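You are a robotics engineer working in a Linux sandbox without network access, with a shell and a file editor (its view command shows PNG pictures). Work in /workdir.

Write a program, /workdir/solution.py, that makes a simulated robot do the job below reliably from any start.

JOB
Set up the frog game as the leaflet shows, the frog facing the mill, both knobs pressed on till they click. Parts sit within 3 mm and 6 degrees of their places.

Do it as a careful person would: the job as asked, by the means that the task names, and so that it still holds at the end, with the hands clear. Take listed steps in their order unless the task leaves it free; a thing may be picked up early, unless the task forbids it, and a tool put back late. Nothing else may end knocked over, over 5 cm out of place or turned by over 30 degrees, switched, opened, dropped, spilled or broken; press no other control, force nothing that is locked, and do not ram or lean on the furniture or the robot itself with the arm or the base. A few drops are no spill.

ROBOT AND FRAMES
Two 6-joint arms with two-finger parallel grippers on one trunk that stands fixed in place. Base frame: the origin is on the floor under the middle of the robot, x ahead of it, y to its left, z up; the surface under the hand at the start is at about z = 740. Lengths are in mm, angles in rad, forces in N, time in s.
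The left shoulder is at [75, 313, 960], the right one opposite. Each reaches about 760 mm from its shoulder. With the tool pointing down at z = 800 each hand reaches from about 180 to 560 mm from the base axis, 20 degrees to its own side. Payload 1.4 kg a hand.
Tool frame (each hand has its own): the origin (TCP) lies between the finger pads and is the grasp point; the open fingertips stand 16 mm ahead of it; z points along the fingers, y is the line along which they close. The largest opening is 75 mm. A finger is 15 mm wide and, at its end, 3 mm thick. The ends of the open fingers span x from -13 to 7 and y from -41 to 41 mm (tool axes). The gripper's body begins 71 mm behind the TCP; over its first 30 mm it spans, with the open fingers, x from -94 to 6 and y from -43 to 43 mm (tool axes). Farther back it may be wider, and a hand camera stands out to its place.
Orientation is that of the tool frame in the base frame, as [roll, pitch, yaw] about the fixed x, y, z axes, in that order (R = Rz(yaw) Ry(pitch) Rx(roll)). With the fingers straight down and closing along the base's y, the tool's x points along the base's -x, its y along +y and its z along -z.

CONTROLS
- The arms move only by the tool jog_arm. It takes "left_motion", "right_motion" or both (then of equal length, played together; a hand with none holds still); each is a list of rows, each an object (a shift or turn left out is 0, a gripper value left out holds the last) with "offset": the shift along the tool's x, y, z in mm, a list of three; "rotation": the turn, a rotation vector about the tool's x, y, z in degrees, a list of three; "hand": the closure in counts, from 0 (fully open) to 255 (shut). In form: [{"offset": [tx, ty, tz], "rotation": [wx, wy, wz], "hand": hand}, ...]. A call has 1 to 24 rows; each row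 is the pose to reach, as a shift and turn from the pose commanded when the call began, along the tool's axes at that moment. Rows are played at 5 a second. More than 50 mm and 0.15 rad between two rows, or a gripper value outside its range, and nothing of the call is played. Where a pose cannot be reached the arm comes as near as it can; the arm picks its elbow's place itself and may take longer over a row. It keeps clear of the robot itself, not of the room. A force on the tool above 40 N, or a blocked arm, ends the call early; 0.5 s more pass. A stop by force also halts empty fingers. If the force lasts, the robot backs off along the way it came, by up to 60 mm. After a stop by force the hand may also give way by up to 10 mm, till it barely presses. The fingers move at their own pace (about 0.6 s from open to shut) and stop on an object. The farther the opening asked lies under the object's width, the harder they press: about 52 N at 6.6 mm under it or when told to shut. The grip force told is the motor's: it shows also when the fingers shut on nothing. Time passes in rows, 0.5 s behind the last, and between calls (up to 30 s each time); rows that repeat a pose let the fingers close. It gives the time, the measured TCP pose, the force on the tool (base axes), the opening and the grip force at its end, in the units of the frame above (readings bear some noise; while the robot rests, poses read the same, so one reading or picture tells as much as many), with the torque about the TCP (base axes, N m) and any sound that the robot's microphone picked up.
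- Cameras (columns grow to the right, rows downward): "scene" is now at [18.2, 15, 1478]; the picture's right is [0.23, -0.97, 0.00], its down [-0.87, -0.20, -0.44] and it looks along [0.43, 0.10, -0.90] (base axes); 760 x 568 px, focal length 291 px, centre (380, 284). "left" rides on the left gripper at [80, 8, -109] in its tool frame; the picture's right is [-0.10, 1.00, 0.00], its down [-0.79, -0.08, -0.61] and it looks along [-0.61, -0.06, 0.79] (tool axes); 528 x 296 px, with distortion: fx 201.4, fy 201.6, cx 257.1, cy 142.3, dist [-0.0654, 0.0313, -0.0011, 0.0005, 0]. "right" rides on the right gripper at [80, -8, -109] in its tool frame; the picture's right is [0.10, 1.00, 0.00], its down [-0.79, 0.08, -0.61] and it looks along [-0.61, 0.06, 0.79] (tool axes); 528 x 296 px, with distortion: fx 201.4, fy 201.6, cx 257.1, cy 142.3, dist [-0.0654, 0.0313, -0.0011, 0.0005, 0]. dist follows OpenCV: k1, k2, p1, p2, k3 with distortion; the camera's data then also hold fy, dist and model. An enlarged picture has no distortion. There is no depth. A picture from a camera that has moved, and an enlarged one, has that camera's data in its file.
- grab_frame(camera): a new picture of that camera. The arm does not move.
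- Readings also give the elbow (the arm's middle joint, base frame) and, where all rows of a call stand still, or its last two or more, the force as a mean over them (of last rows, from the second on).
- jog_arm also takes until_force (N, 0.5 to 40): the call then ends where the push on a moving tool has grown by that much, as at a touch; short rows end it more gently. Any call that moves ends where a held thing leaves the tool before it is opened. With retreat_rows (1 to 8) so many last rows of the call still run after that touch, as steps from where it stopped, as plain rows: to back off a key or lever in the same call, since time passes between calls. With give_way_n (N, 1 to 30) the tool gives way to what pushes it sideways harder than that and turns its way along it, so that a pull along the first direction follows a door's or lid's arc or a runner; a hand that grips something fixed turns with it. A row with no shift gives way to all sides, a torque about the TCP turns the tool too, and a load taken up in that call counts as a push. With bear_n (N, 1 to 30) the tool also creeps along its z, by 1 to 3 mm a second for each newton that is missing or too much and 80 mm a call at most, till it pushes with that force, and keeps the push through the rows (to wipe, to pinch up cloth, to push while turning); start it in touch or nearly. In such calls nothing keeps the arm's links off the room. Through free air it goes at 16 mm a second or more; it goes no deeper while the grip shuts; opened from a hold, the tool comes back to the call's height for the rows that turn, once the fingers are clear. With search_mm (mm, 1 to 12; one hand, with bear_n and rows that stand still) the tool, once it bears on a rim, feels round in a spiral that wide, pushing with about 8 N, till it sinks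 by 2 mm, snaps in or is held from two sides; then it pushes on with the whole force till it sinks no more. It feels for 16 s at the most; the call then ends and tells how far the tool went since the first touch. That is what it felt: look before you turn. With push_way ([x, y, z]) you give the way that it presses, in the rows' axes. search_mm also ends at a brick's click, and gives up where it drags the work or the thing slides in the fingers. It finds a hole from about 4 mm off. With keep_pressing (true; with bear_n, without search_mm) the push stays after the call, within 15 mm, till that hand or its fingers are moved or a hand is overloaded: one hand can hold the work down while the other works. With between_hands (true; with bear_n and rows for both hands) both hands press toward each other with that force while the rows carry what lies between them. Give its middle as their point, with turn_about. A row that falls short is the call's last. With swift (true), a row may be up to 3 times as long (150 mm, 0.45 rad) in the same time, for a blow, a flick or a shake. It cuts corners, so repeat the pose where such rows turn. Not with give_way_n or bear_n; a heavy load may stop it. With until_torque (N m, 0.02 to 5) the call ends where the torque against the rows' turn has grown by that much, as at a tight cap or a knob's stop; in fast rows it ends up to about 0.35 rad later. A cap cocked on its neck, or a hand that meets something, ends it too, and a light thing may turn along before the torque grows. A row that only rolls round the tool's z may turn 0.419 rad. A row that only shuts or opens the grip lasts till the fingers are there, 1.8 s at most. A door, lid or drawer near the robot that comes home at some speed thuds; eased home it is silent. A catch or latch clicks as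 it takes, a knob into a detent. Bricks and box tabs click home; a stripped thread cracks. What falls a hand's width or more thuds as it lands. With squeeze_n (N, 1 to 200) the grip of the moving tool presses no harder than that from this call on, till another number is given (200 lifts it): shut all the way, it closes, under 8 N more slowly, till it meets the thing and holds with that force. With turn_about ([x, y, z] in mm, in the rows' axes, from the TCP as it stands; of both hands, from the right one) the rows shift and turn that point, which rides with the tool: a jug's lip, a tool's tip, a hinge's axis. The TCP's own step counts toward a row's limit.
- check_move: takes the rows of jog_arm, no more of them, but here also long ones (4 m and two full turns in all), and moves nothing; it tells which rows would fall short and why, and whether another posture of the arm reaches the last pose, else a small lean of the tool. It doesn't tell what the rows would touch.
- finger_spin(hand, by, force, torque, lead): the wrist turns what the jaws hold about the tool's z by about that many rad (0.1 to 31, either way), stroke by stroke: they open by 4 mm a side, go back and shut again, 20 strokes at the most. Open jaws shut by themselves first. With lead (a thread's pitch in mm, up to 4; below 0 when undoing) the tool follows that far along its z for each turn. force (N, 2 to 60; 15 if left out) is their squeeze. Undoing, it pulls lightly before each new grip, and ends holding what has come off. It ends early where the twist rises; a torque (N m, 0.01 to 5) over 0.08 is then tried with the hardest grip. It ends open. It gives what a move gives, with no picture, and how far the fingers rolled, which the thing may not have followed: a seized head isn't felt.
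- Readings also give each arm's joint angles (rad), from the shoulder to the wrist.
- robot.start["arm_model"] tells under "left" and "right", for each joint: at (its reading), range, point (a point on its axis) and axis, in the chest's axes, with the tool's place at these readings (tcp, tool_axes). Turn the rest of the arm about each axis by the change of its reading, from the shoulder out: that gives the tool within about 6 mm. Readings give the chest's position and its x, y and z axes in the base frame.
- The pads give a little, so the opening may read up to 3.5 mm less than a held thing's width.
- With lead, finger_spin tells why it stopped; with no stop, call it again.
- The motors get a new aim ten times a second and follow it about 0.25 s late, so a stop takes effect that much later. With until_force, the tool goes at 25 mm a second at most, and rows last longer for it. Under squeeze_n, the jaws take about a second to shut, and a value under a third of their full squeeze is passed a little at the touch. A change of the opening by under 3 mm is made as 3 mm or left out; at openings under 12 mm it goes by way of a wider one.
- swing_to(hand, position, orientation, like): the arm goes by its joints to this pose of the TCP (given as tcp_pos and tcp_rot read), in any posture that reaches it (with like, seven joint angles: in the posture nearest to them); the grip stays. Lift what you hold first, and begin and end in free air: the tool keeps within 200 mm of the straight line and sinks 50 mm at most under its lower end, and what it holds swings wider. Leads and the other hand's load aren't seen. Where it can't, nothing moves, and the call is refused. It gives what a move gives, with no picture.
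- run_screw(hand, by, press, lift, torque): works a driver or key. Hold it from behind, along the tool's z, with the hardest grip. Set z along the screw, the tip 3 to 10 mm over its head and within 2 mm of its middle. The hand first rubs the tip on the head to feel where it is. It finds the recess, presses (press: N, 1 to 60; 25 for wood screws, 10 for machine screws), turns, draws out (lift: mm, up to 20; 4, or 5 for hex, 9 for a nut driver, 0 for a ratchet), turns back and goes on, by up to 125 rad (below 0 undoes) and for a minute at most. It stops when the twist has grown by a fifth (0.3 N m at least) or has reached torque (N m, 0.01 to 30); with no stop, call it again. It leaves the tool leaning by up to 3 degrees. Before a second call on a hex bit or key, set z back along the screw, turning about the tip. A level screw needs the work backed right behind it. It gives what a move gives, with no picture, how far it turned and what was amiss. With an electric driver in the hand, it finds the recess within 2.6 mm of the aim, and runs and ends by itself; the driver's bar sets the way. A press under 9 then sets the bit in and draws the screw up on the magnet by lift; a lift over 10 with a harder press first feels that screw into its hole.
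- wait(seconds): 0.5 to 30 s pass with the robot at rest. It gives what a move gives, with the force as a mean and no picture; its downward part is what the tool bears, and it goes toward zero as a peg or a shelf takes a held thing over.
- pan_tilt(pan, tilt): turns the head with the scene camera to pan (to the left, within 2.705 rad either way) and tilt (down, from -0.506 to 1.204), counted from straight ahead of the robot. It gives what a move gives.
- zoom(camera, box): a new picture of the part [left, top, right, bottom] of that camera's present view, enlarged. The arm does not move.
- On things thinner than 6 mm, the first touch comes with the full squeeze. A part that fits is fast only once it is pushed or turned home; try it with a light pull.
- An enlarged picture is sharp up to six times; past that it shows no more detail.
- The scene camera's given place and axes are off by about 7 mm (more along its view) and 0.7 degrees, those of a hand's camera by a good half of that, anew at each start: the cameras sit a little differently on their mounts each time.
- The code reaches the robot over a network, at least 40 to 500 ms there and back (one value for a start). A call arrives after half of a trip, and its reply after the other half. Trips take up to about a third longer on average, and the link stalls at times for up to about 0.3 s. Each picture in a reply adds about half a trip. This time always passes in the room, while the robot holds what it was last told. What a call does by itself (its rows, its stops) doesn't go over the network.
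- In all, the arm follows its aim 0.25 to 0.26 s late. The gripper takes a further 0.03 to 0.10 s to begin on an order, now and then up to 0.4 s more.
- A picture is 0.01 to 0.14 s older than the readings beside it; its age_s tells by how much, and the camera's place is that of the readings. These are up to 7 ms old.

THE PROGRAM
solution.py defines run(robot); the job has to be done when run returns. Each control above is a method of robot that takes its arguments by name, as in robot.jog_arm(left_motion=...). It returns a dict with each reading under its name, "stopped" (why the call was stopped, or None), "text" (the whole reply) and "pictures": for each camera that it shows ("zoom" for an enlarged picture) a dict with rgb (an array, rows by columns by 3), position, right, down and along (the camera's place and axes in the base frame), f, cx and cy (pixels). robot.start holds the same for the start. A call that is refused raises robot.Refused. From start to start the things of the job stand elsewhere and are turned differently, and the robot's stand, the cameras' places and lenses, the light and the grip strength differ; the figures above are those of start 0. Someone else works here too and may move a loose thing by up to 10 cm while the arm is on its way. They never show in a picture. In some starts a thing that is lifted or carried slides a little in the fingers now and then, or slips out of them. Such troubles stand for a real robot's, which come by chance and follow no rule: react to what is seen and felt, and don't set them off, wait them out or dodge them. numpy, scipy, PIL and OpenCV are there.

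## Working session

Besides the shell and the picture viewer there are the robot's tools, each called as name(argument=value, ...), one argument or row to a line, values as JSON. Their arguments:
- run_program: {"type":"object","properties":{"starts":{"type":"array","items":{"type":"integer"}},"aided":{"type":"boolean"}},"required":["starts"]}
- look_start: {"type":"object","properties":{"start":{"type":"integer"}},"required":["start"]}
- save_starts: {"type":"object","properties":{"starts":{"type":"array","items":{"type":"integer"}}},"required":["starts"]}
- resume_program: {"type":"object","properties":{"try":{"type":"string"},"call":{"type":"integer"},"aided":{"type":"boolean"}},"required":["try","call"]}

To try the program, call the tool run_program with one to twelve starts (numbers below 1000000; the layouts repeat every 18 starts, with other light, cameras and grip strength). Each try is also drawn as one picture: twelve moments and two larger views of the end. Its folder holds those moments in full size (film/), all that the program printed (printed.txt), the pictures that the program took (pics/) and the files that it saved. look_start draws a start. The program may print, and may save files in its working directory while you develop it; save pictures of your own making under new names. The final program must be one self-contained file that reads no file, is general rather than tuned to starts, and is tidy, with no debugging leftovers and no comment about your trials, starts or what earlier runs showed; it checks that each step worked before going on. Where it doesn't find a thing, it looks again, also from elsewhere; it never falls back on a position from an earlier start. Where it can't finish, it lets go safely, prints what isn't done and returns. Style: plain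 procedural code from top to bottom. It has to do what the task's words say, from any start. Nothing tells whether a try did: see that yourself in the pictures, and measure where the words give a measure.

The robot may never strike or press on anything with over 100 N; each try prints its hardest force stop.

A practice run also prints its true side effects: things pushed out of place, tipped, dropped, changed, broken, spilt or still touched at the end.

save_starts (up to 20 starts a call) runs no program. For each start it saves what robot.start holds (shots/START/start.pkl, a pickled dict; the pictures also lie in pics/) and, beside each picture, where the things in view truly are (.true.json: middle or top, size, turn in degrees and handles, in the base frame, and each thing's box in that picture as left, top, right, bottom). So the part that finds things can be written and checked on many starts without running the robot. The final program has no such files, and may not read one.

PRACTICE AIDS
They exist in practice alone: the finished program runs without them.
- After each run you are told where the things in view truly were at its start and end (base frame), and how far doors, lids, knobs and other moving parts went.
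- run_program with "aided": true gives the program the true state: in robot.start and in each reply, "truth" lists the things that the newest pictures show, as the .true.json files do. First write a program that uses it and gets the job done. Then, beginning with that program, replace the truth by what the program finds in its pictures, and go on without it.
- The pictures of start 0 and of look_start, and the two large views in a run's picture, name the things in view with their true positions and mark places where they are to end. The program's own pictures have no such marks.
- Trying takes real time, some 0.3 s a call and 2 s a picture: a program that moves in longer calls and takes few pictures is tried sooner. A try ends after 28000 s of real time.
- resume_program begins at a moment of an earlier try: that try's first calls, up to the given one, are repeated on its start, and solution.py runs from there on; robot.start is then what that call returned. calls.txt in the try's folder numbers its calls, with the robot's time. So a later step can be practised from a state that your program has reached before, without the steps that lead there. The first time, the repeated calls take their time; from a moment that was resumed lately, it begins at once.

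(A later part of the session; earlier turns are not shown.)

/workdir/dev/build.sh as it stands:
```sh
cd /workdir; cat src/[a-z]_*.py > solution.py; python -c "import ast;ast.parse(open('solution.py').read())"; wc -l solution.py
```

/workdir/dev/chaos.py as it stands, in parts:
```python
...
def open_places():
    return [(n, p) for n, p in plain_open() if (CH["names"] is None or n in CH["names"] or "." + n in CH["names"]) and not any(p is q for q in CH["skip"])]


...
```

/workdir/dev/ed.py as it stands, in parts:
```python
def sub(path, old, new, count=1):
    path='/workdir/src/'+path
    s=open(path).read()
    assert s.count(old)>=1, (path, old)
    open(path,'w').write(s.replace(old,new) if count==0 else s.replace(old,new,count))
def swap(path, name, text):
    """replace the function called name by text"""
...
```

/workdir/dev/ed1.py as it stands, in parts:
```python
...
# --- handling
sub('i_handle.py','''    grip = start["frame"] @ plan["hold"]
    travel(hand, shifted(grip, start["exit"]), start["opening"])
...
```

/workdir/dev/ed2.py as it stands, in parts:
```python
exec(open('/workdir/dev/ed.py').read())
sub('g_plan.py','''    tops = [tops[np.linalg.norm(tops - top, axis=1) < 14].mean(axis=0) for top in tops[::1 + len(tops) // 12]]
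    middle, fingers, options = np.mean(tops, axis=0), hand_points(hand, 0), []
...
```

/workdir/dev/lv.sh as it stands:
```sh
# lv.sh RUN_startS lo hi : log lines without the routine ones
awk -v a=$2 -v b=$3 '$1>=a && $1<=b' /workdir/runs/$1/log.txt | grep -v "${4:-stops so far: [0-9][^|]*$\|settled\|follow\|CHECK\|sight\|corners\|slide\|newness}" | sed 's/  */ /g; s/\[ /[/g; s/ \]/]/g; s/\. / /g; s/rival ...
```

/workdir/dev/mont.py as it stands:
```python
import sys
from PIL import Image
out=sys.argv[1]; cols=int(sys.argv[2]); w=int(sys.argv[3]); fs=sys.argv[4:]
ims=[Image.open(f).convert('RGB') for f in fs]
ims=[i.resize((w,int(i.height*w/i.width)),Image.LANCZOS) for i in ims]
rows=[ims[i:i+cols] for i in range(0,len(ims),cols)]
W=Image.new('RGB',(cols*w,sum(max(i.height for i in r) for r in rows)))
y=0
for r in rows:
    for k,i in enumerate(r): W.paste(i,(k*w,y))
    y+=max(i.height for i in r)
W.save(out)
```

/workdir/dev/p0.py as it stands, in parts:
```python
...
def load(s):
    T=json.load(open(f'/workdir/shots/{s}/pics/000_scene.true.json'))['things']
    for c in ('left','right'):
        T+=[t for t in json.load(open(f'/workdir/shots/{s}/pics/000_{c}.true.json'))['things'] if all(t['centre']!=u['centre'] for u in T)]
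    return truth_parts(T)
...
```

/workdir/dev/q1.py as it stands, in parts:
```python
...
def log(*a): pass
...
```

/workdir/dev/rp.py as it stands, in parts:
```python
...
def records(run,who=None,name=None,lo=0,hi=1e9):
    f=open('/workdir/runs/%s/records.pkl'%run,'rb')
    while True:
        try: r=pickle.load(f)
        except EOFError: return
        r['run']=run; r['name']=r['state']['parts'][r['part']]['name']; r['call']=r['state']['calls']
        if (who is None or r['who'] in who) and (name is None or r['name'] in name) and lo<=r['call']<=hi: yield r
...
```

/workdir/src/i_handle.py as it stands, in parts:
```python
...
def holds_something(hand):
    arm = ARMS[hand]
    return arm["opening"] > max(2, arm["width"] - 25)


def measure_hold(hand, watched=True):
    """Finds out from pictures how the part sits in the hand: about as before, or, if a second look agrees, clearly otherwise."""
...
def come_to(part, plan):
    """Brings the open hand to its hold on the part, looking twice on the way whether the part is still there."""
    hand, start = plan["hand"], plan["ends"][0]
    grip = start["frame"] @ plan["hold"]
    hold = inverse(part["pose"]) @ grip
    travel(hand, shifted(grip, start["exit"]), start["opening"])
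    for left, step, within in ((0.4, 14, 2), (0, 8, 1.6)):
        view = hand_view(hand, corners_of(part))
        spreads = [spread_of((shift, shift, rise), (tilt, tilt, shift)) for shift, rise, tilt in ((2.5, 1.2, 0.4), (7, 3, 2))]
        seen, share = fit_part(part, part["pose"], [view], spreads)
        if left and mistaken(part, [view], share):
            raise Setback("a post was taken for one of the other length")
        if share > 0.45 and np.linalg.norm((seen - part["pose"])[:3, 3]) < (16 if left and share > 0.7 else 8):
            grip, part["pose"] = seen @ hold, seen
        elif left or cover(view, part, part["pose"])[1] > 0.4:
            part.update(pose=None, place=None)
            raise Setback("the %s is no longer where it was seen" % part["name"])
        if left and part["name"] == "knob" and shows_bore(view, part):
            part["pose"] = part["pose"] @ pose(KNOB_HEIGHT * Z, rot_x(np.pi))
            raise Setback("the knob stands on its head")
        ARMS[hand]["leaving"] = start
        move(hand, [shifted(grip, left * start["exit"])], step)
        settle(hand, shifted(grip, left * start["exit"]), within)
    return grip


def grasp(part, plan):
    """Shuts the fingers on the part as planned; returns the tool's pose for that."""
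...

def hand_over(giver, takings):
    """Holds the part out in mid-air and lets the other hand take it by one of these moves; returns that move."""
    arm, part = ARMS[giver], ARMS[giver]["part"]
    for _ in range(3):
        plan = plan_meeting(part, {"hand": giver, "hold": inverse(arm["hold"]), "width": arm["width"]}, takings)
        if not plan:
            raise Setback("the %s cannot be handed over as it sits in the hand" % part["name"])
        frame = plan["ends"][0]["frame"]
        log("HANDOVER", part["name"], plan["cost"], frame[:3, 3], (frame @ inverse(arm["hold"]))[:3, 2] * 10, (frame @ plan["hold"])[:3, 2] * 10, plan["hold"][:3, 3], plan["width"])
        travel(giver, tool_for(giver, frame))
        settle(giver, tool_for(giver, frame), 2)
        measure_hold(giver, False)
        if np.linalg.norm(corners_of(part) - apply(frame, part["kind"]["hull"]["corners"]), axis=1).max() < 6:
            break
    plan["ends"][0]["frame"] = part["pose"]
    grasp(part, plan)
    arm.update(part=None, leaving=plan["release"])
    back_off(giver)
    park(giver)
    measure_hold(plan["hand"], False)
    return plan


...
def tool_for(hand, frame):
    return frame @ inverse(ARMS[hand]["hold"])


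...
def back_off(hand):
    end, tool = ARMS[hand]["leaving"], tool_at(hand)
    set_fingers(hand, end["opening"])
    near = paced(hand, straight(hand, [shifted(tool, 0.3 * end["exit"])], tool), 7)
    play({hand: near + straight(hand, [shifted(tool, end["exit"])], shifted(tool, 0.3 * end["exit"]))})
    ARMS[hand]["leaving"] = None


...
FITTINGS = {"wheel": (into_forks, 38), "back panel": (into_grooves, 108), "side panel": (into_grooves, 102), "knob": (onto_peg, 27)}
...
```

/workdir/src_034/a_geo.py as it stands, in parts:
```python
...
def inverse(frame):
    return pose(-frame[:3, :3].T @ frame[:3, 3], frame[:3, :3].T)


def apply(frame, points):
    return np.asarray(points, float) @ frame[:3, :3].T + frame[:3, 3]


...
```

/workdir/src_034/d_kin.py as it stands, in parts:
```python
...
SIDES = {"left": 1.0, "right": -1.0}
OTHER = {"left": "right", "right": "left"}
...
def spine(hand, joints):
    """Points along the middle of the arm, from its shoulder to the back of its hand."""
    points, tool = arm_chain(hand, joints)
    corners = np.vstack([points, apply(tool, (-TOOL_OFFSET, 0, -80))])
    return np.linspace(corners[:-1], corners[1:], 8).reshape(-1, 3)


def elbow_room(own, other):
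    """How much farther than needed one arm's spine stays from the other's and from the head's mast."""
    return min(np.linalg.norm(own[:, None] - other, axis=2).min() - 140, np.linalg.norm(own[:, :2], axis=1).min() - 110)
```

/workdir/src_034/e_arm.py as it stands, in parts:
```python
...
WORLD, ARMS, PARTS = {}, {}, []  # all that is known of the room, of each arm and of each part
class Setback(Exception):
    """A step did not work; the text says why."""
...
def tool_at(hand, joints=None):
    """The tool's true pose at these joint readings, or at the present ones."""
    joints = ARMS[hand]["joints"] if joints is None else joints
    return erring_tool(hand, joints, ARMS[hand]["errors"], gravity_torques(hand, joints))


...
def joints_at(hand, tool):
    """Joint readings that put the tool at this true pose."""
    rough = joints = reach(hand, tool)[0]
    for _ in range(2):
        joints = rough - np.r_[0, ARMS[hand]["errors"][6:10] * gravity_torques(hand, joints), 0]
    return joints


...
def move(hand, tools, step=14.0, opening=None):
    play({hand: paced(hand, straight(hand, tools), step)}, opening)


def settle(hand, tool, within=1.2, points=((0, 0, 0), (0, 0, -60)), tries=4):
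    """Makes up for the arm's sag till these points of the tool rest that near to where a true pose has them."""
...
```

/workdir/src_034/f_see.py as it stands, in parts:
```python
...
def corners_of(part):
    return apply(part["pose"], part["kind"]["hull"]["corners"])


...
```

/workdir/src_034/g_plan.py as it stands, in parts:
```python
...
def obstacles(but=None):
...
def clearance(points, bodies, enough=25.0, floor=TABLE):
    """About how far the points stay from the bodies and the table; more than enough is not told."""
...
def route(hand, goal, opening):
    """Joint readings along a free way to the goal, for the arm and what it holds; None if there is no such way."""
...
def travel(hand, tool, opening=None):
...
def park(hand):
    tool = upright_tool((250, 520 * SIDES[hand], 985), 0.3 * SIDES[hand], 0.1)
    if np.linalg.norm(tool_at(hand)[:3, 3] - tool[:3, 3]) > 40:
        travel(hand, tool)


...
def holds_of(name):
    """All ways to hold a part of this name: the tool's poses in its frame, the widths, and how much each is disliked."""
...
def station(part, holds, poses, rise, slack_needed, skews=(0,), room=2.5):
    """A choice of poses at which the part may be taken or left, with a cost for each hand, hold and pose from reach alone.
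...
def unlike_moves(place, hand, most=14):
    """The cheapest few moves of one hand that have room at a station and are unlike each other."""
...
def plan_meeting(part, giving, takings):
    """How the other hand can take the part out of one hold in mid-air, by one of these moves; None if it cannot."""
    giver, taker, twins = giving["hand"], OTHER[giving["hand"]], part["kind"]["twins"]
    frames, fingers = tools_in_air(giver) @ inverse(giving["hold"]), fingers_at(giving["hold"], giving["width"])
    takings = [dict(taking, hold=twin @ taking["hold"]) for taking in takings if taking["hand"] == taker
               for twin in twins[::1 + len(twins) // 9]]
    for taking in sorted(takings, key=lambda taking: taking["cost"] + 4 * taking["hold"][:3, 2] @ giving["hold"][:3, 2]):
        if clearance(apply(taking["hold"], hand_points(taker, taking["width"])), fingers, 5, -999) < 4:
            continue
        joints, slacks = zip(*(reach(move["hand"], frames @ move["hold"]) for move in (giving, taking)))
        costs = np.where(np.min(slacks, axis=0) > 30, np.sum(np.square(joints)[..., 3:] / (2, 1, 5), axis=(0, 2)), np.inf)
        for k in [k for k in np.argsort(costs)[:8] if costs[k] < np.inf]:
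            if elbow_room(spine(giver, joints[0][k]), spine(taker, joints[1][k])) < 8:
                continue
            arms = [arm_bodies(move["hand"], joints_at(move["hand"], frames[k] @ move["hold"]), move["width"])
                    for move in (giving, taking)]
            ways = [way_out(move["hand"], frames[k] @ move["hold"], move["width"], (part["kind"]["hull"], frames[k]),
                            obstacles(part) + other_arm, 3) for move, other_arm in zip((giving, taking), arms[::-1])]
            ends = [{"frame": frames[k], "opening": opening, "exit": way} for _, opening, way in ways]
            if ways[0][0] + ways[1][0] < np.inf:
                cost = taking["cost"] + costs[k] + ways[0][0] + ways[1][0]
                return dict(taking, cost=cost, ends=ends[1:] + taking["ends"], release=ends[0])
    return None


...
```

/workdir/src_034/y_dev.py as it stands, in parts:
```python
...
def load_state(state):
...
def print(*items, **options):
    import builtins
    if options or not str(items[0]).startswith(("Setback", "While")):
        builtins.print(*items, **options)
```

```bash
cd /workdir && python dev/mont.py dev/m.png 2 700 runs/035_start97/fit_387_right_backpanel.jpg runs/035_start97/fit_388_scene_backpanel.jpg runs/035_start97/fit_391_left_backpanel.jpg runs/035_start97/fit_394_left_backpanel.jpg; sed -n 1,95p src/e_arm.py
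```

```text
# ---------------------------------------------------------------- moving the arms

STIFFNESS = np.array([280.0, 290.0, 180.0, 11.5, 9.5, 11.0])  # of the joints, N m / rad
PLAY = 0.0025  # the first joint's link trails its motor by this much, either way
WORLD, ARMS, PARTS = {}, {}, []  # all that is known of the room, of each arm and of each part


class Setback(Exception):
    """A step did not work; the text says why."""


def note_joints(hand, read):
    """Notes the joints' angles at a pose as the motors tell it, allowing for the first joint's play."""
    arm = ARMS[hand]
    arm["read"], arm["joints"] = read, joints_for(hand, read)[0]
    arm["pan"] = arm["joints"][0] = np.clip(arm["pan"], arm["joints"][0] - PLAY, arm["joints"][0] + PLAY)


def take_readings(reply):
    for hand, arm in ARMS.items():
        if hand + "_tcp_pos" in reply:
            note_joints(hand, pose(reply[hand + "_tcp_pos"], Rotation.from_euler("xyz", reply[hand + "_tcp_rot"]).as_matrix()))
            arm["opening"], arm["force"] = reply[hand + "_grip_width"], np.array(reply[hand + "_wrist_force"])
            if arm["part"]:
                arm["part"]["pose"] = tool_at(hand) @ arm["hold"]
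    return reply


def tool_at(hand, joints=None):
    """The tool's true pose at these joint readings, or at the present ones."""
    joints = ARMS[hand]["joints"] if joints is None else joints
    return erring_tool(hand, joints, ARMS[hand]["errors"], gravity_torques(hand, joints))


def reach(hand, tool):
    """Joint readings that put the tool roughly at this true pose, and their slack. The elbow stays a little bent."""
    return joints_for(hand, ARMS[hand]["from foot"] @ tool, ARMS[hand]["errors"][:6], 0.27)


def joints_at(hand, tool):
    """Joint readings that put the tool at this true pose."""
    rough = joints = reach(hand, tool)[0]
    for _ in range(2):
        joints = rough - np.r_[0, ARMS[hand]["errors"][6:10] * gravity_torques(hand, joints), 0]
    return joints


def pushing(hand, tool, force=(0, 0, 0), point=None):
    """The joint aims with which the tool rests at a true pose while it pushes with a force at a point (or the TCP)."""
    joints, force = joints_at(hand, tool), np.asarray(force, float)
    wrench = np.r_[force, np.cross(np.zeros(3) if point is None else point - tool[:3, 3], force)]
    return joints + ARMS[hand]["sag"] + joint_rates(hand, joints).T @ wrench / 1000 / STIFFNESS


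def hold_still(hand):
    """Names the arm's aim outright, since rows only count from the last aim."""
    arm = ARMS[hand]
    arm.update({"aim": arm["joints"], "motor aim": arm["read"], "lead": joints_for(hand, arm["read"])[0][0] - arm["pan"]})
    try:
        take_readings(WORLD["robot"].swing_to(hand=hand, position=arm["read"][:3, 3].tolist(),
                                              orientation=Rotation.from_matrix(arm["read"][:3, :3]).as_euler("xyz").tolist()))
    except WORLD["robot"].Refused as refusal:
        log("REFUSED", refusal)
        pass


def paced(hand, way, step):
    """Joint aims along a way from the arm's present aim, so close that the tool moves a step at most between two."""
    corners = np.array([ARMS[hand]["aim"]] + list(way))
    fine = np.vstack([corners[:1]] + [np.linspace(a, b, 2 + int(np.abs(b - a).max() / 0.05))[1:] for a, b in zip(corners, corners[1:])])
    tools = [arm_chain(hand, joints)[1] for joints in fine]
    twists = np.array([twist_between(a, b) for a, b in zip(tools, tools[1:])])
    lengths = np.max([np.linalg.norm(twists[:, :3], axis=1) / step, np.linalg.norm(twists[:, 3:], axis=1) / min(0.125, step / 220),
                      np.abs(np.diff(fine, axis=0)).max(axis=1) / 0.15], axis=0)
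    marks = np.r_[0, np.cumsum(lengths + 1e-6)]
    stops = np.linspace(0, marks[-1], int(np.ceil(marks[-1])) + 1)[1:]
    return list(np.column_stack([np.interp(stops, marks, column) for column in fine.T]))


def rows_for(hand, aims, opening):
    """The rows of one call for these joint aims; the first joint's motor leads by the play."""
    arm, rows = ARMS[hand], []
    from_start = inverse(arm["motor aim"])
    for aim in aims:
        arm["lead"] = np.clip(arm["lead"] + 6 * (aim[0] - arm["aim"][0]), -PLAY, PLAY)
        arm["aim"], arm["motor aim"] = aim, arm_chain(hand, aim + arm["lead"] * np.eye(6)[0])[1]
        arm["pan"] = np.clip(arm["pan"], aim[0] - 3 * PLAY, aim[0] + 3 * PLAY)
        step = from_start @ arm["motor aim"]
        rows.append({"offset": step[:3, 3].tolist(), "rotation": np.degrees(turn_vector(step)).tolist()})
        if opening is not None:
            rows[-1]["hand"] = int(np.clip((WIDEST - opening) / 0.294, 0, 255))
    return rows
```

View /workdir/dev/m.png

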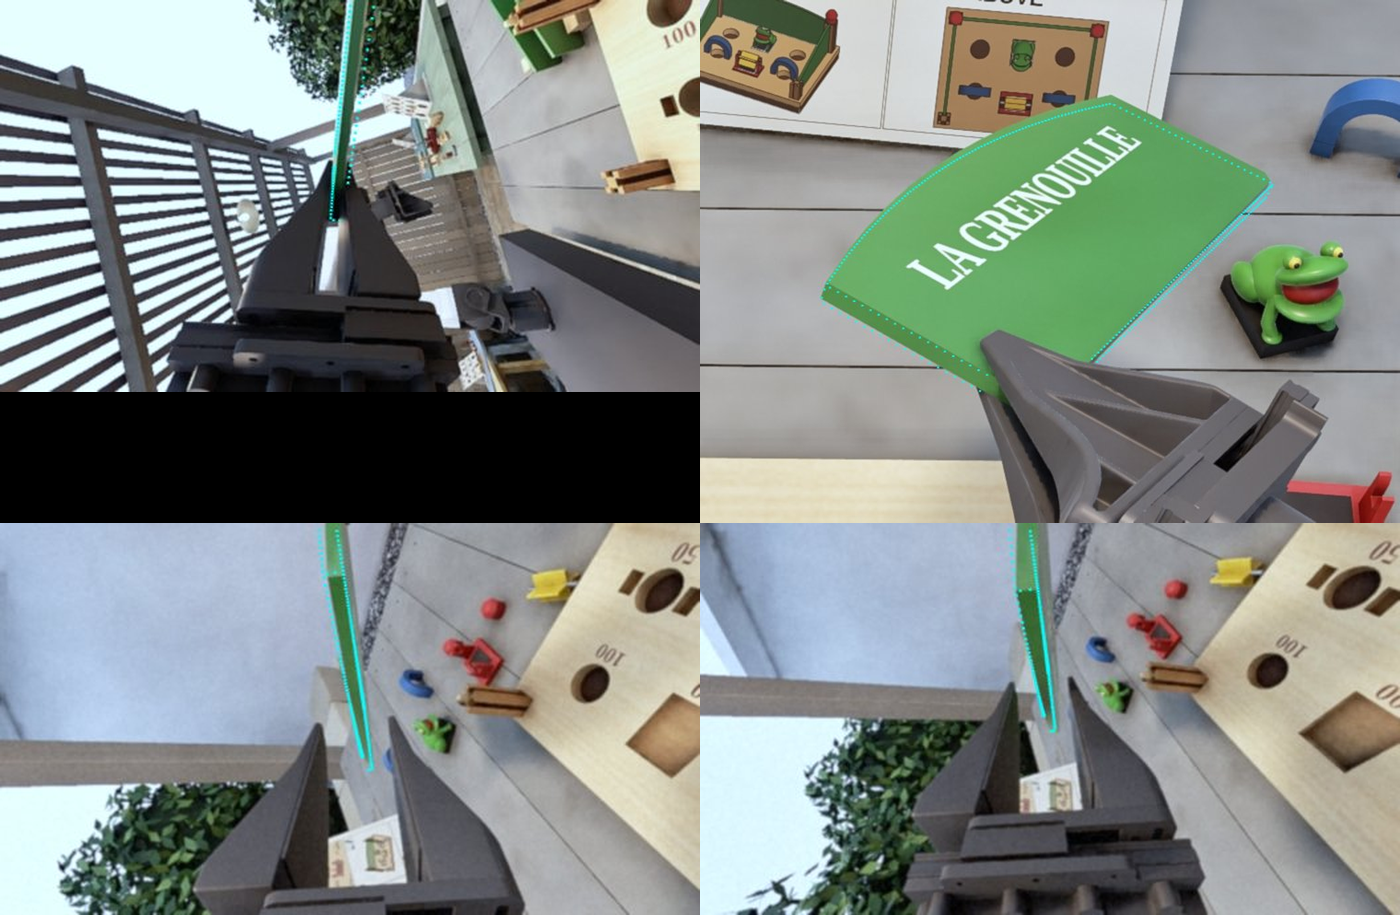

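```bash
cd /workdir && cp -r src src_035 && python - <<'E'
exec(open('dev/ed.py').read())
sub('i_handle.py','''            grip, part["pose"] = seen @ hold, seen
''','''            grip, part["pose"] = seen @ hold, seen
            if ARMS[OTHER[hand]]["part"] is part:
                ARMS[OTHER[hand]]["hold"] = inverse(tool_at(OTHER[hand])) @ seen
''')
swap('i_handle.py','hand_over','''
def hold_out(giver, takings):
    """Holds the part out in mid-air where the other hand can take it by one of these moves; returns that move."""
    arm, part = ARMS[giver], ARMS[giver]["part"]
    for _ in range(3):
        plan = plan_meeting(part, {"hand": giver, "hold": inverse(arm["hold"]), "width": arm["width"]}, takings)
        if not plan:
            raise Setback("the %s cannot be handed over as it sits in the hand" % part["name"])
        frame = plan["ends"][0]["frame"]
        log("HANDOVER", part["name"], plan["cost"], frame[:3, 3], (frame @ inverse(arm["hold"]))[:3, 2] * 10, (frame @ plan["hold"])[:3, 2] * 10, plan["hold"][:3, 3], plan["width"])
        travel(giver, tool_for(giver, frame))
        settle(giver, tool_for(giver, frame), 2)
        measure_hold(giver, False)
        if np.linalg.norm(corners_of(part) - apply(frame, part["kind"]["hull"]["corners"]), axis=1).max() < 6:
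            break
    plan["ends"][0]["frame"] = part["pose"]
    return plan


def hand_over(giver, takings):
    """Lets the other hand take the held part by one of these moves, in three goes at most; returns that move."""
    part, taker = ARMS[giver]["part"], OTHER[giver]
    for goes_left in (2, 1, 0):
        try:
            plan = hold_out(giver, takings)
            grasp(part, plan)
            break
        except Setback as setback:
            if not goes_left or not holds_something(giver):
                raise
            log("AGAIN", setback)
            print("Handing over again:", setback)
            if ARMS[taker]["leaving"]:
                back_off(taker)
            park(taker)
            measure_hold(giver, False)
    ARMS[giver].update(part=None, leaving=plan["release"])
    back_off(giver)
    park(giver)
    measure_hold(taker, False)
    return plan
''')
sub('g_plan.py','''            if elbow_room(spine(giver, joints[0][k]), spine(taker, joints[1][k])) < 8:
                continue
''','''            if (elbow_room(spine(giver, joints[0][k]), spine(taker, joints[1][k])) < 8
                    or clearance(apply(frames[k], part["kind"]["points"]), obstacles(part)) < 20):
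                continue
''')
E
grep -n "def corners_of" -A4 src/*.py; grep -n "def set_fingers" -A16 src/e_arm.py; grep -n "def settle" -A14 src/*.py; cat dev/q1.py | head -50
```

```text
src/f_see.py:13:def corners_of(part):
src/f_see.py-14-    return apply(part["pose"], part["kind"]["hull"]["corners"])
src/f_see.py-15-
src/f_see.py-16-
src/f_see.py-17-def known_parts(but=None):
144:def set_fingers(hand, opening):
145-    play({hand: [ARMS[hand]["aim"]] * 2}, opening)
src/e_arm.py:131:def settle(hand, tool, within=1.2, points=((0, 0, 0), (0, 0, -60)), tries=4):
src/e_arm.py-132-    """Makes up for the arm's sag till these points of the tool rest that near to where a true pose has them."""
src/e_arm.py-133-    arm, wanted = ARMS[hand], joints_at(hand, tool)
src/e_arm.py-134-    for k in range(tries + 1):
src/e_arm.py-135-        miss = np.linalg.norm(apply(tool_at(hand), points) - apply(tool, points), axis=1).max()
src/e_arm.py-136-        if miss < within or k == tries:
src/e_arm.py-137-            log("  settled", k, miss)
src/e_arm.py-138-            return
src/e_arm.py-139-        aim = arm["aim"] + (0.9 if miss > 3 else 0.6) * (wanted - arm["joints"])
src/e_arm.py-140-        arm["sag"] = np.clip(aim - wanted, -0.08, 0.08)
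src/e_arm.py-141-        play({hand: paced(hand, [wanted + arm["sag"]], 8)})
src/e_arm.py-142-
src/e_arm.py-143-
src/e_arm.py-144-def set_fingers(hand, opening):
src/e_arm.py-145-    play({hand: [ARMS[hand]["aim"]] * 2}, opening)
# plan feasibility for fallen panels: q1.py part(0/1) [draw]
exec(open('/workdir/dev/rp.py').read())
def log(*a): pass
cases=[(f,i,None) for f,i,n in pickle.load(open('/workdir/dev/panel_cases.pkl','rb'))]
base=[c for c in cases if '56/state_476' in c[0]][0]
for x in (500,545,580):
    for lean in (37,-25):
        for flip in (0,np.pi): cases.append((base[0],base[1],(x,lean,flip)))
for k,(f,i,syn) in enumerate(cases):
    if k%2!=int(sys.argv[1]): continue
    load_state(pickle.load(open(f,'rb'))); part=PARTS[i]; part['tried']=[]; part['put off']=1
    if syn:
        x,lean,flip=syn; b=WORLD['board'][1,3]+162; r=WORLD['rack'][1,3]-78
        y=r-1 if lean>0 else r-17
        part['pose']=pose((x+WORLD['rack'][0,3]-540,y,742),rot_x(np.radians(lean))@rot_z(flip))
    name=part['name']; place=[p for n,p in open_places() if n==name][0]; t=time.time()
    plan=plan_move(part,WORLD['board']@place,FITTINGS[name][1]); t=time.time()-t
    st=pick_station(part,holds_of(name)); pick=best_move([st])
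    d=None if plan else plan_draw(part)
    print('%2d'%k,syn and (syn[0],syn[1],int(syn[2])) or f[23:-4],name[:4],part['pose'][2,:3].round(1),'pick',pick and round(pick['cost']),'plan',plan and (plan['hand'][0],round(plan['cost']),'F'*plan['final']+'H'*('takings' in plan)),'draw' if d else '','%.0fs'%t,flush=True)
```

```bash
cd /workdir && python - <<'E'
exec(open('dev/ed.py').read())
sub('i_handle.py','''            print("Handing over again:", setback)
''','''            print("Handing over again:", setback)
            part["pose"] = tool_at(giver) @ ARMS[giver]["hold"]
''')
E
ls runs/035_start96 | grep state | tr '\n' ' '; sh dev/lv.sh 035_start96 515 538 | tail -12; cat dev/rp.py | head -30; cat dev/mkstate.py | head -40
```

```text
state_121.pkl state_168.pkl state_209.pkl state_249.pkl state_26.pkl state_270.pkl state_350.pkl state_41.pkl state_428.pkl state_491.pkl state_510.pkl state_547.pkl state_56.pkl state_560.pkl state_578.pkl state_602.pkl state_625.pkl state_649.pkl state_673.pkl state_697.pkl state_721.pkl state_745.pkl state_749.pkl state_779.pkl 518 watch left 125 [5.3 147 80.5] [5.3 -3.7 -7.6]
523 fit inspect side panel 0.86 0 ((s 0.80 150) (l 0.92 150)) [5 2.9 -8.5 0.4 -0.5 0.] 
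523 confirm left 2 side panel 0.86 [478.2 194.2 765.4] up [-1.9 -9.8 -0.] 
525 fit look_closer side panel 0.86 0 ((l 0.91 150) (s 0.80 150)) [0.4 0 -0.7 0.1 -0 0.] 
526 PLAN side panel left 6.22 True 40.45 [-88.2 -6.8 19.8] [3.3 9.4 0.4] (62.45) True
529 fit come_to side panel 0.93 0 ((l 0.93 150)) [1.4 1.6 0.9 -0.4 -0 0.3] 
532 fit come_to side panel 0.92 0 ((l 0.92 150)) [-0.7 -1.7 0.3 -0.3 -0.1 -0.2] 
535 grasp 41.10 40.45
538 fit measure_hold side panel 0.77 0 ((l 0.93 119) (s 0.62 138)) [-1.2 0 0.2 -0.2 -0 -0.6] 
538 hold [1.1 0.1 -0.4 0.3 -0 0.5]
538 HANDOVER side panel 4.35 [360.5 -127.9 880.8] [8.6 -1.3 -4.9] [-2.6 3.5 -9.] [-4 0 47.9] 6.00
538 SETBACK the left arm has no free way 
# offline replay of recorded fits:  exec this, then  for r in records(run): redo(r)
exec(open('/workdir/dev/lib.py').read())
import functools
@functools.lru_cache(None)
def zooms(run):
    calls=[l.split() for l in open('/workdir/runs/%s/calls.txt'%run)]
    z=[int(c[0]) for c in calls if c[0].isdigit() and c[-1]=='zoom']
    pics=sorted(glob.glob('/workdir/runs/%s/pics/*_zoom.png'%run),key=lambda p:int(p.split('/')[-1].split('_')[0]))
    z=z[len(z)-len(pics):]
    return dict(zip(z,pics))
def records(run,who=None,name=None,lo=0,hi=1e9):
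    f=open('/workdir/runs/%s/records.pkl'%run,'rb')
    while True:
        try: r=pickle.load(f)
        except EOFError: return
        r['run']=run; r['name']=r['state']['parts'][r['part']]['name']; r['call']=r['state']['calls']
        if (who is None or r['who'] in who) and (name is None or r['name'] in name) and lo<=r['call']<=hi: yield r
def load_view(run,v):
    w=view_of(load_pic(zooms(run)[v['call']]),WORLD['gains'][v['camera']])
    return dict(v,rgb=w['rgb'],maps={})
def setup(r):
    WORLD.clear(); load_state(r['state'])
    return PARTS[r['part']],[load_view(r['run'],v) for v in r['views']]
def err(r,frame):
    if isinstance(r['truth'],str): return np.full(3,np.nan)
    m=KINDS[r['name']]['hull']['middle']
    return r['truth']+apply(frame,m)-apply(r['best'][0],m)
def redo(r):
    part,views=setup(r)
    frame,share=fit_part(part,r['frame'],views,r['spreads'],r['pivot'])
"""mkstate.py RUN_startS call : a full state at a record's call (written to dev/states/)"""
import sys,glob,pickle,os
run,call=sys.argv[1],int(sys.argv[2])
cps=sorted(int(p.split('_')[-1][:-4]) for p in glob.glob('/workdir/runs/%s/state_*.pkl'%run))
full=pickle.load(open('/workdir/runs/%s/state_%d.pkl'%(run,max(c for c in cps if c<=call)),'rb'))
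f=open('/workdir/runs/%s/records.pkl'%run,'rb')
while True:
    r=pickle.load(f)
    if r['state']['calls']>=call: break
s=r['state']; assert s['calls']==call,s['calls']
s['world']=dict(full['world'],**s['world'])
for h in s['arms']: s['arms'][h].update(sightings=full['arms'][h]['sightings'],doubt=full['arms'][h]['doubt'])
os.makedirs('/workdir/dev/states',exist_ok=True)
p='/workdir/dev/states/%s_%d.pkl'%(run,call); pickle.dump(s,open(p,'wb'))
t=[l.split()[1] for l in open('/workdir/runs/%s/calls.txt'%run) if l.split()[0]==str(call)][0]
open('/workdir/dev/resume.txt','a').write('%s %s 0\n'%(t,p)); print(t,p)
```

```bash
cd /workdir && cat > dev/q4.py <<'E'
exec(open('/workdir/dev/rp.py').read())
def log(*a): pass
for run,call in (('035_start96',538),):
    r=[r for r in records(run,lo=call,hi=call)][0]
    WORLD.clear(); load_state(pickle.load(open('/workdir/runs/%s/state_510.pkl'%run,'rb'))); w=dict(WORLD)
    load_state(r['state'])
    for k in w: WORLD.setdefault(k,w[k])
    part=PARTS[r['part']]; giver='left'; arm=ARMS[giver]
    print(arm['part'] is part, part['pose'][:3,3])
    arm['hold']=inverse(tool_at(giver))@r['best'][0]; part['pose']=r['best'][0]
    name=part['name']; place=[p for n,p in open_places() if n==name and p[1,3]>0][0]
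    end=station(part,holds_of(name),[WORLD['board']@place],FITTINGS[name][1],14)
    takings=[m for h in SIDES for m in unlike_moves(end,h)]
    plan=plan_meeting(part,{"hand":giver,"hold":inverse(arm["hold"]),"width":arm["width"]},takings)
    print(plan and (plan['cost'],plan['ends'][0]['frame'][:3,3]))
    f=plan['ends'][0]['frame']
    print('room',clearance(apply(f,part['kind']['points']),obstacles(part)),'route',route(giver,joints_at(giver,tool_for(giver,f)),arm['opening']) is not None)
E
python dev/q4.py 2>&1 | tail -5; git status >/dev/null 2>&1; cp src/g_plan.py /tmp/g_new.py; cp src_035/g_plan.py src/g_plan.py; python dev/q4.py 2>&1 | tail -3; cp /tmp/g_new.py src/g_plan.py
```

```text
True [477.71 195.82 803.38]
(np.float64(4.899546419841905), array([ 358.08, -153.45,  911.87]))
room 25.0 route True
True [477.71 195.82 803.38]
(np.float64(4.353356575085579), array([ 360.54, -127.89,  880.84]))
room -1.6477170073354301 route False
```

```bash
cd /workdir; ls runs/035_start101 | grep -E "fit_3(2[5-9]|3[0-9])|state_3"; sh dev/lv.sh 035_start101 315 340 | cut -c1-140; python dev/mont.py dev/m.png 2 700 $(ls runs/035_start101/fit_33[0-6]* | head -4)
```

```text
fit_330_left_backpanel.jpg
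fit_331_scene_backpanel.jpg
fit_332_left_backpanel.jpg
fit_333_scene_backpanel.jpg
fit_337_scene_backpanel.jpg
state_318.pkl
state_334.pkl
state_353.pkl
state_38.pkl
state_385.pkl
315 SETBACK CHAOS: the held thing left the tool 
321 fit look_closer tall post 0.93 0 ((s 0.93 150)) [0.6 0.3 0 0 -0.1 0.3] 
322 fit look_closer tall post 0.94 0 ((s 0.94 150)) [0.9 -0.6 0 -0 -0.2 0.] 
323 confirm scene 1 back panel 0.16 [464.8 302.1 745.] up [0 0 10.] 
324 confirm scene 1 back panel 0.18 [459 301.1 745.] up [0 0 10.] 
325 confirm scene 1 back panel 0.18 [462.1 301.7 745.] up [0 0 10.] 
326 confirm scene 1 back panel 0.16 [461.9 301.6 745.] up [0 0 10.] 
327 confirm scene 1 back panel 0.78 [474.7 273.5 773.5] up [9.9 1.3 -0.3] 
327 STEP back panel at [102 0.] 2
327 watch left 144 [-134.8 29 59.4] [5.7 -5.7 -6.]
331 fit inspect back panel 0.78 1 ((l 0.90 150) (s 0.75 150)) [5.5 4.3 -10 0.4 -0.5 0.] 
331 fit inspect back panel 0.78 1 ((l 0.90 150) (s 0.74 150)) [14.2 9.8 -24.4 0.4 -0.5 0.] 
331 fit inspect back panel 0.83 0 ((s 0.76 150) (l 0.90 150)) [-2.9 -1.2 4.1 0.3 -0.4 0.] 
331 confirm left 2 back panel 0.83 [480.8 277.8 763.] up [-9.9 -1.4 -0.3] 
333 fit look_closer back panel 0.82 0 ((l 0.90 150) (s 0.74 150)) [-0.4 -0.1 0.4 -0 -0 -0.] 
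336 STEP back panel at [102 0.] 3
337 fit look_closer back panel 0.77 0 ((s 0.77 150)) [0.2 0.1 0.1 -0.1 0.2 -0.] 
337 DRAW back panel [480.5 277.9 763.4] [-60.3 92 0.] [2 0.2 -9.8]
340 fit come_to back panel 0.95 0 ((l 0.95 70)) [1.3 2.6 0.1 0 -0.1 0.] 
```

View /workdir/dev/m.png

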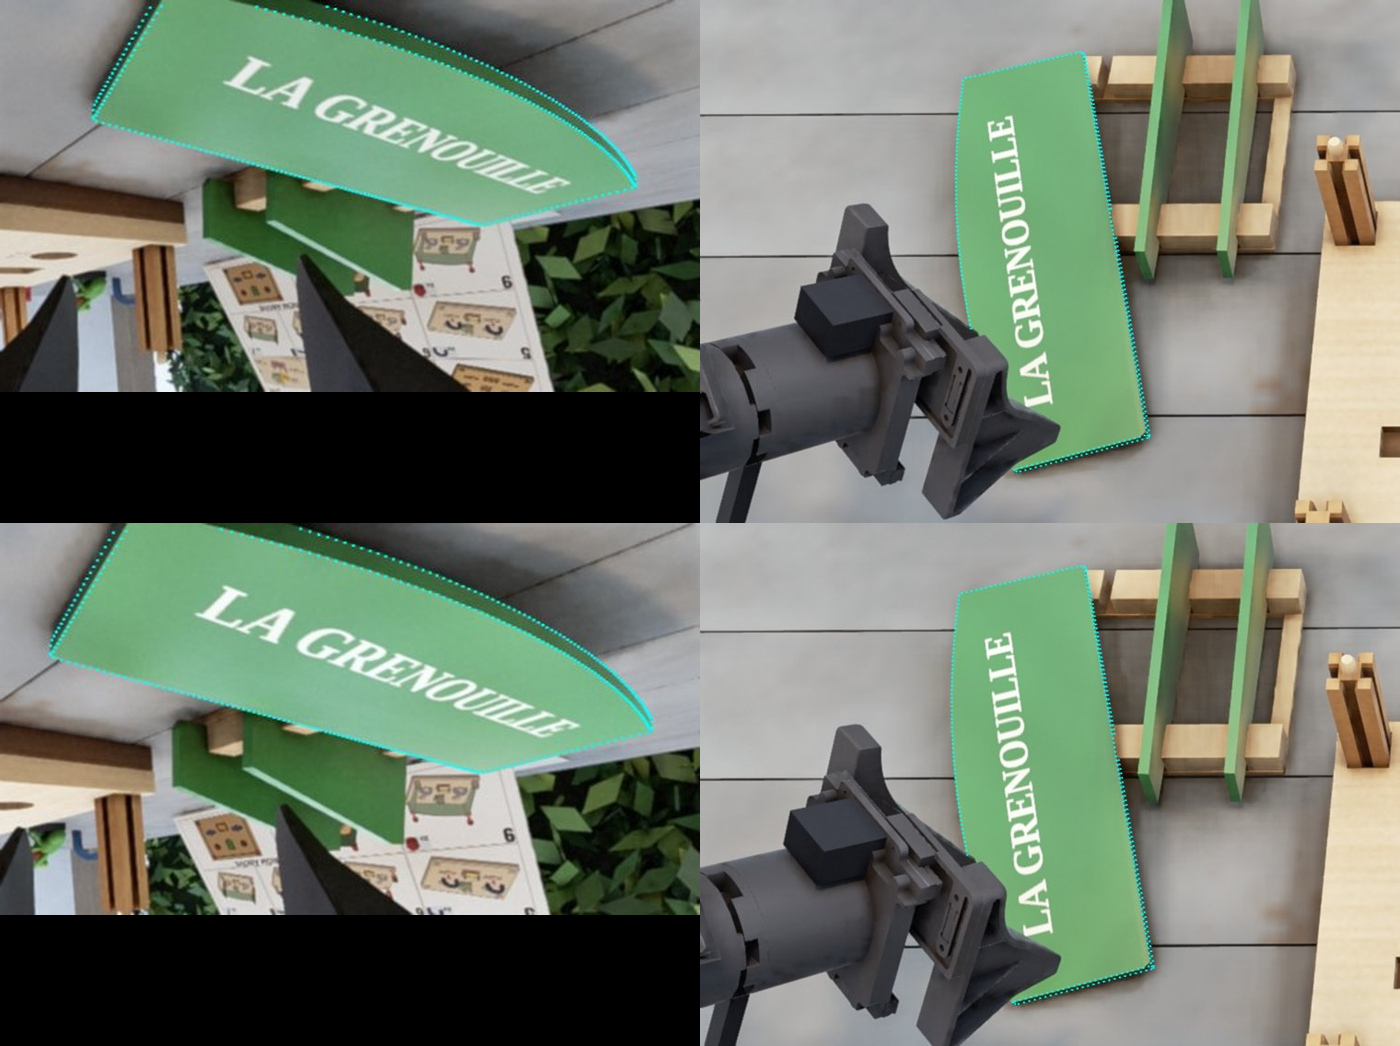

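```bash
cd /workdir && grep -n "resume" -B2 -A14 src/y_dev.py | head -60; cat dev/buildc.sh; tail -3 dev/resume.txt; ls runs/035_start97 | grep state | tr '\n' ' '; sh dev/lv.sh 035_start97 340 381 | grep "STEP\|PLAN\|CHAOS\|SETBACK"; sh dev/lv.sh 035_start96 490 527 | grep "STEP\|PLAN\|CHAOS\|SETBACK"
```

```text
111-    if robot.start.get("time", 0) < 1 and "left_tcp_pos" in robot.start:
112-        return False
113:    lines = [line.split() for line in open("/workdir/dev/resume.txt") if line.strip()]
114:    DEV["resumed"] = min(lines, key=lambda line: abs(float(line[0]) - robot.start["time"]))
115:    load_state(pickle.load(open(DEV["resumed"][1], "rb")))
116-    WORLD["robot"] = robot
117-    return True
118-
119-
120-def run(robot):
121-    DEV["file"], DEV["records"] = open("log.txt", "w"), open("records.pkl", "wb")
122-    robot = Counted(robot)
123-    try:
124-        if restore(robot):
125-            set_up_game()
126-        else:
127-            main(robot)
128-        log("END", [name for name, _ in open_places()], DEV["time"])
129-    except Exception:
#!/bin/sh
# buildc.sh SETS SEED MOST
cd /workdir; sh dev/build.sh; sed "s/__SETS__/$1/; s/__SEED__/$2/; s/__MOST__/$3/" dev/chaos.py >> solution.py; python -c "import ast;ast.parse(open('/workdir/solution.py').read())"
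930.7 /workdir/dev/states/030_start65_568.pkl 0
885.6 /workdir/dev/states/030_start67_702.pkl 0
976.3 /workdir/dev/states/030_start66_559.pkl 0
state_107.pkl state_154.pkl state_195.pkl state_23.pkl state_263.pkl state_280.pkl state_333.pkl state_353.pkl state_38.pkl state_407.pkl state_410.pkl state_421.pkl state_436.pkl state_459.pkl state_483.pkl state_506.pkl state_529.pkl state_53.pkl state_552.pkl state_574.pkl state_578.pkl state_635.pkl state_696.pkl state_727.pkl state_88.pkl 347 CHAOS drop back panel 4 [539.6 306.2 886.4]
350 SETBACK CHAOS: the held thing left the tool 
360 STEP back panel at [102 0.] 2
367 PLAN back panel right 8.12 True 6 [0 120.3 7.9] [0 -0.7 10.] (28) True
493 STEP side panel at [0 142.] 1
494 PLAN side panel left 0.49 True 6.00 [17.1 0 54.] [2.4 0 -9.7] (28.00 28.00) False
504 CHAOS drop side panel 4 [478.6 191.4 846.3]
507 SETBACK CHAOS: the held thing left the tool 
518 STEP side panel at [0 142.] 2
526 PLAN side panel left 6.22 True 40.45 [-88.2 -6.8 19.8] [3.3 9.4 0.4] (62.45) True
```

```bash
cd /workdir && cat dev/chaos.py | head -60; grep -n "def checkpoint" -A14 src/y_dev.py; for p in "97 353" "96 510"; do set -- $p; awk -v c=$2 '$1==c' runs/035_start$1/calls.txt | cut -c1-80; done
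```

```text
# ---- dev only: drop parts on purpose
CH = {"skip": [], "dropped": [], "tries": {}, "rng": None, "names": None}
plain_open, plain_travel, plain_work, plain_ready = open_places, travel, work_on, get_ready
SETS = __SETS__
ONE = True


def get_ready(robot):
    plain_ready(robot)
    CH["rng"] = np.random.default_rng(int(abs(robot.start["left_tcp_pos"][0] * 10 + robot.start["right_tcp_pos"][1] * 1000)) + __SEED__)
    CH["names"] = SETS[CH["rng"].integers(len(SETS))]
    CH["nth"] = int(CH["rng"].integers(3)) if ONE else None
    log("CHAOS set", CH["names"], CH["nth"])


def open_places():
    return [(n, p) for n, p in plain_open() if (CH["names"] is None or n in CH["names"] or "." + n in CH["names"]) and not any(p is q for q in CH["skip"])]


def work_on(name, place):
    key = name + str(place[:2, 3])
    CH["tries"][key] = CH["tries"].get(key, 0) + 1
    if CH["tries"][key] >= __MOST__:
        CH["skip"].append(place)
        log("GIVEN UP", name)
        return
    plain_work(name, place)


def travel(hand, tool, opening=None):
    part = ARMS[hand]["part"]
    if not part or part["name"] not in CH["names"] or any(part is p for p in CH["dropped"]):
        return plain_travel(hand, tool, opening)
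    CH["dropped"].append(part)
    if CH.get("nth") not in (None, len(CH["dropped"]) - 1):
        return plain_travel(hand, tool, opening)
    way = route(hand, joints_at(hand, tool), ARMS[hand]["opening"])
    if not way:
        return plain_travel(hand, tool, opening)
    ARMS[hand].update(sag=np.zeros(6), watching=False)
    rows = paced(hand, way, 30)[:CH["rng"].integers(2, 10)]
    play({hand: rows})
    log("CHAOS drop", part["name"], len(rows), part["pose"][:3, 3])
    try:
        play({hand: [ARMS[hand]["aim"]] * 2}, min(WIDEST, ARMS[hand]["opening"] + 12))
        move(hand, [shifted(tool_at(hand), 30 * Z)])
    finally:
        set_fingers(hand, 0)
    raise Setback("CHAOS: the held thing left the tool")


plain_restore = restore


def restore(robot):
    if not plain_restore(robot):
        return False
    CH.update(names=SETS[int(DEV["resumed"][2])], rng=np.random.default_rng(1), dropped=list(PARTS))
105:def checkpoint():
106-    pickle.dump(snapshot(True), open("state_%d.pkl" % DEV["calls"], "wb"))
107-    log("CHECKPOINT", DEV["time"], time.time() - DEV["t0"], time.process_time())
108-
109-
110-def restore(robot):
111-    if robot.start.get("time", 0) < 1 and "left_tcp_pos" in robot.start:
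112-        return False
113-    lines = [line.split() for line in open("/workdir/dev/resume.txt") if line.strip()]
114-    DEV["resumed"] = min(lines, key=lambda line: abs(float(line[0]) - robot.start["time"]))
115-    load_state(pickle.load(open(DEV["resumed"][1], "rb")))
116-    WORLD["robot"] = robot
117-    return True
118-
119-
353 544.4 s jog_arm
510 808.6 s jog_arm
```

```bash
cd /workdir && printf '544.4 /workdir/runs/035_start97/state_353.pkl 0\n808.6 /workdir/runs/035_start96/state_510.pkl 0\n' > dev/resume.txt && sh dev/buildc.sh "[['.tall post','.short post','back panel','side panel']]" 0 12 && python -c "
import ast;ast.parse(open('solution.py').read());print('ok')"
```

```text
2799 solution.py
ok
```

resume_program(
  try="035_start97",
  call=353,
)

```text
start 97: the program ran to its end; ended at 930 s after 279 calls; force stops 0; side effects: none; picture: runs/036_start97/film.png
truly, at the start (base frame, mm): tall post middle [575.0, 448.0, 794.0], turned -112.0 degrees; short post middle [362.0, 332.0, 769.0], turned -85.0 degrees; tall post middle [542.0, 367.0, 794.0], turned -107.0 degrees; short post middle [418.0, 430.0, 769.0], turned -94.0 degrees; back panel middle [540.0, 310.0, 792.0], turned 0.0 degrees; side panel middle [540.0, 260.0, 784.0], turned 0.0 degrees; side panel middle [540.0, 210.0, 784.0], turned 0.0 degrees; cast frog middle [613.0, -287.0, 773.0], turned -73.0 degrees; mill frame middle [478.0, -280.0, 763.0], turned -95.0 degrees; paddle wheel middle [361.0, -227.0, 753.0], turned -69.0 degrees; bridge middle [736.0, -356.0, 767.0], turned -111.0 degrees; bridge middle [580.0, -399.0, 767.0], turned -98.0 degrees; post knob middle [411.0, -304.0, 754.0], turned -63.0 degrees; post knob middle [488.0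, -353.0, 754.0], turned -81.0 degrees
truly, at the end (base frame, mm): tall post middle [653.0, 127.0, 812.0], turned -90.0 degrees; short post middle [448.0, -156.0, 787.0], turned 180.0 degrees; tall post middle [652.0, -158.0, 812.0], turned 180.0 degrees; short post middle [449.0, 128.0, 787.0], turned 0.0 degrees; back panel middle [652.0, -16.0, 821.0], turned -90.0 degrees; side panel middle [550.0, 127.0, 813.0], turned -1.0 degrees; side panel middle [549.0, -156.0, 813.0], turned 0.0 degrees; cast frog middle [613.0, -287.0, 773.0], turned -73.0 degrees; mill frame middle [478.0, -280.0, 763.0], turned -95.0 degrees; paddle wheel middle [361.0, -227.0, 753.0], turned -69.0 degrees; bridge middle [736.0, -356.0, 767.0], turned -111.0 degrees; bridge middle [580.0, -399.0, 767.0], turned -98.0 degrees; post knob middle [411.0, -304.0, 754.0], turned -63.0 degrees; post knob middle [488.0, -353.0, 754.0], turned -81.0 degrees
Handing over again: the back panel is no longer where it was seen
```

resume_program(
  try="035_start96",
  call=510,
)

```text
start 96: the program ran to its end; ended at 1078 s after 176 calls; force stops 0; side effects: none; picture: runs/037_start96/film.png
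truly, at the start (base frame, mm): tall post middle [550.0, 440.0, 794.0], turned -119.0 degrees; short post middle [542.0, 391.0, 769.0], turned -110.0 degrees; tall post middle [483.0, 351.0, 794.0], turned -60.0 degrees; short post middle [482.0, 413.0, 769.0], turned -84.0 degrees; back panel middle [540.0, 310.0, 792.0], turned 0.0 degrees; side panel middle [540.0, 260.0, 784.0], turned 0.0 degrees; side panel middle [540.0, 210.0, 784.0], turned 0.0 degrees; cast frog middle [697.0, -275.0, 773.0], turned -82.0 degrees; mill frame middle [495.0, -282.0, 763.0], turned -118.0 degrees; paddle wheel middle [330.0, -224.0, 753.0], turned -105.0 degrees; bridge middle [689.0, -408.0, 767.0], turned -83.0 degrees; bridge middle [499.0, -398.0, 767.0], turned -79.0 degrees; post knob middle [573.0, -324.0, 754.0], turned -109.0 degrees; post knob middle [311.0, -369.0, 754.0], turned -50.0 degrees
truly, at the end (base frame, mm): tall post middle [651.0, 126.0, 812.0], turned 180.0 degrees; short post middle [447.0, 126.0, 787.0], turned 180.0 degrees; tall post middle [651.0, -157.0, 812.0], turned -90.0 degrees; short post middle [447.0, -157.0, 787.0], turned 180.0 degrees; back panel middle [650.0, -16.0, 821.0], turned -90.0 degrees; side panel middle [549.0, 126.0, 813.0], turned 0.0 degrees; side panel middle [548.0, -157.0, 813.0], turned 0.0 degrees; cast frog middle [697.0, -275.0, 773.0], turned -82.0 degrees; mill frame middle [495.0, -282.0, 763.0], turned -118.0 degrees; paddle wheel middle [386.0, -509.0, 753.0], turned 149.0 degrees; bridge middle [689.0, -408.0, 767.0], turned -83.0 degrees; bridge middle [499.0, -398.0, 767.0], turned -79.0 degrees; post knob middle [573.0, -324.0, 754.0], turned -109.0 degrees; post knob middle [311.0, -369.0, 754.0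], turned -50.0 degrees
```

```bash
cd /workdir && sh dev/lv.sh 036_start97 0 9999 | awk '/HANDOVER/{f=1} f' | head -24
```

```text
380 HANDOVER back panel 4.47 [423.6 -147 1006.1] [6.3 7.8 0.1] [0.1 -9.5 -3.] [-0 59 73.9] 6
384 fit measure_hold back panel 0.73 0 ((s 0.75 150) (r 0.68 64)) [0.4 -2.9 -0 0 0.1 -0.1] 
384 hold [2 -1 -2 -0 0.2 0.1]
387 fit come_to back panel 0.83 0 ((l 0.83 150)) [5.6 -5.2 1.8 -0.7 0.7 4.5] 
389 fit come_to back panel 0.70 1 ((l 0.74 145)) [-3.9 -7.9 8.1 -5.2 1.5 -4.7] 
389 AGAIN the back panel is no longer where it was seen
394 fit measure_hold back panel 0.63 1 ((s 0.65 150) (r 0.73 54)) [-6.1 3.7 -2.2 -0.1 0.6 -4.] 
394 hold [-5.3 5.1 -1 1.3 3.8 0.3]
394 HANDOVER back panel 4.50 [397.2 -151.7 983.4] [7.2 7 -0.3] [-1.4 -9.3 -3.3] [-0 59 73.9] 6
398 fit measure_hold back panel 0.72 0 ((s 0.76 150) (r 0.62 65)) [0.2 0.4 -0.6 0.6 -0.8 -0.6] 
398 hold [0.2 0.5 0.5 1.1 -0 -0.1]
400 fit come_to back panel 0.82 0 ((l 0.82 150)) [7.5 -6 2 -0.4 0.1 4.2] 
403 fit come_to back panel 0.76 1 ((l 0.80 150)) [1.8 -3.5 4.9 -3.6 1.7 -0.2] 
406 grasp 5.60 6
411 fit measure_hold back panel 0.78 0 ((l 0.92 115) (s 0.68 150)) [-2 7.3 4 -0.3 0.4 -0.7] 
411 hold [3.3 -0.4 -7.9 -0.1 0.9 -0.2]
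412 watch right 41 [-179.6 -76.1 128.5] [3.4 7.3 -6.]
419 fit measure_hold back panel 0.93 0 ((l 0.97 110) (r 0.90 150)) [-0.5 1.1 1.3 -0.3 0.2 0.1] 
419 hold [0.2 -0.6 -1.7 0.1 -0.3 -0.2]
425 fit measure_hold back panel 0.91 0 ((l 0.97 109) (r 0.87 150)) [0.2 0.3 0.2 0 -0 0.1] 
425 hold [0.2 0.2 -0.3 -0.1 0 -0.1]
425 above [0 -0 0.] [0.5 -0.4 -0.5]
426 below [0.4 2.1 -2.4]
428 fit measure_hold back panel 0.91 0 ((l 0.98 109) (r 0.87 150)) [-0.1 0.3 0.1 -0.1 0 -0.] 
```

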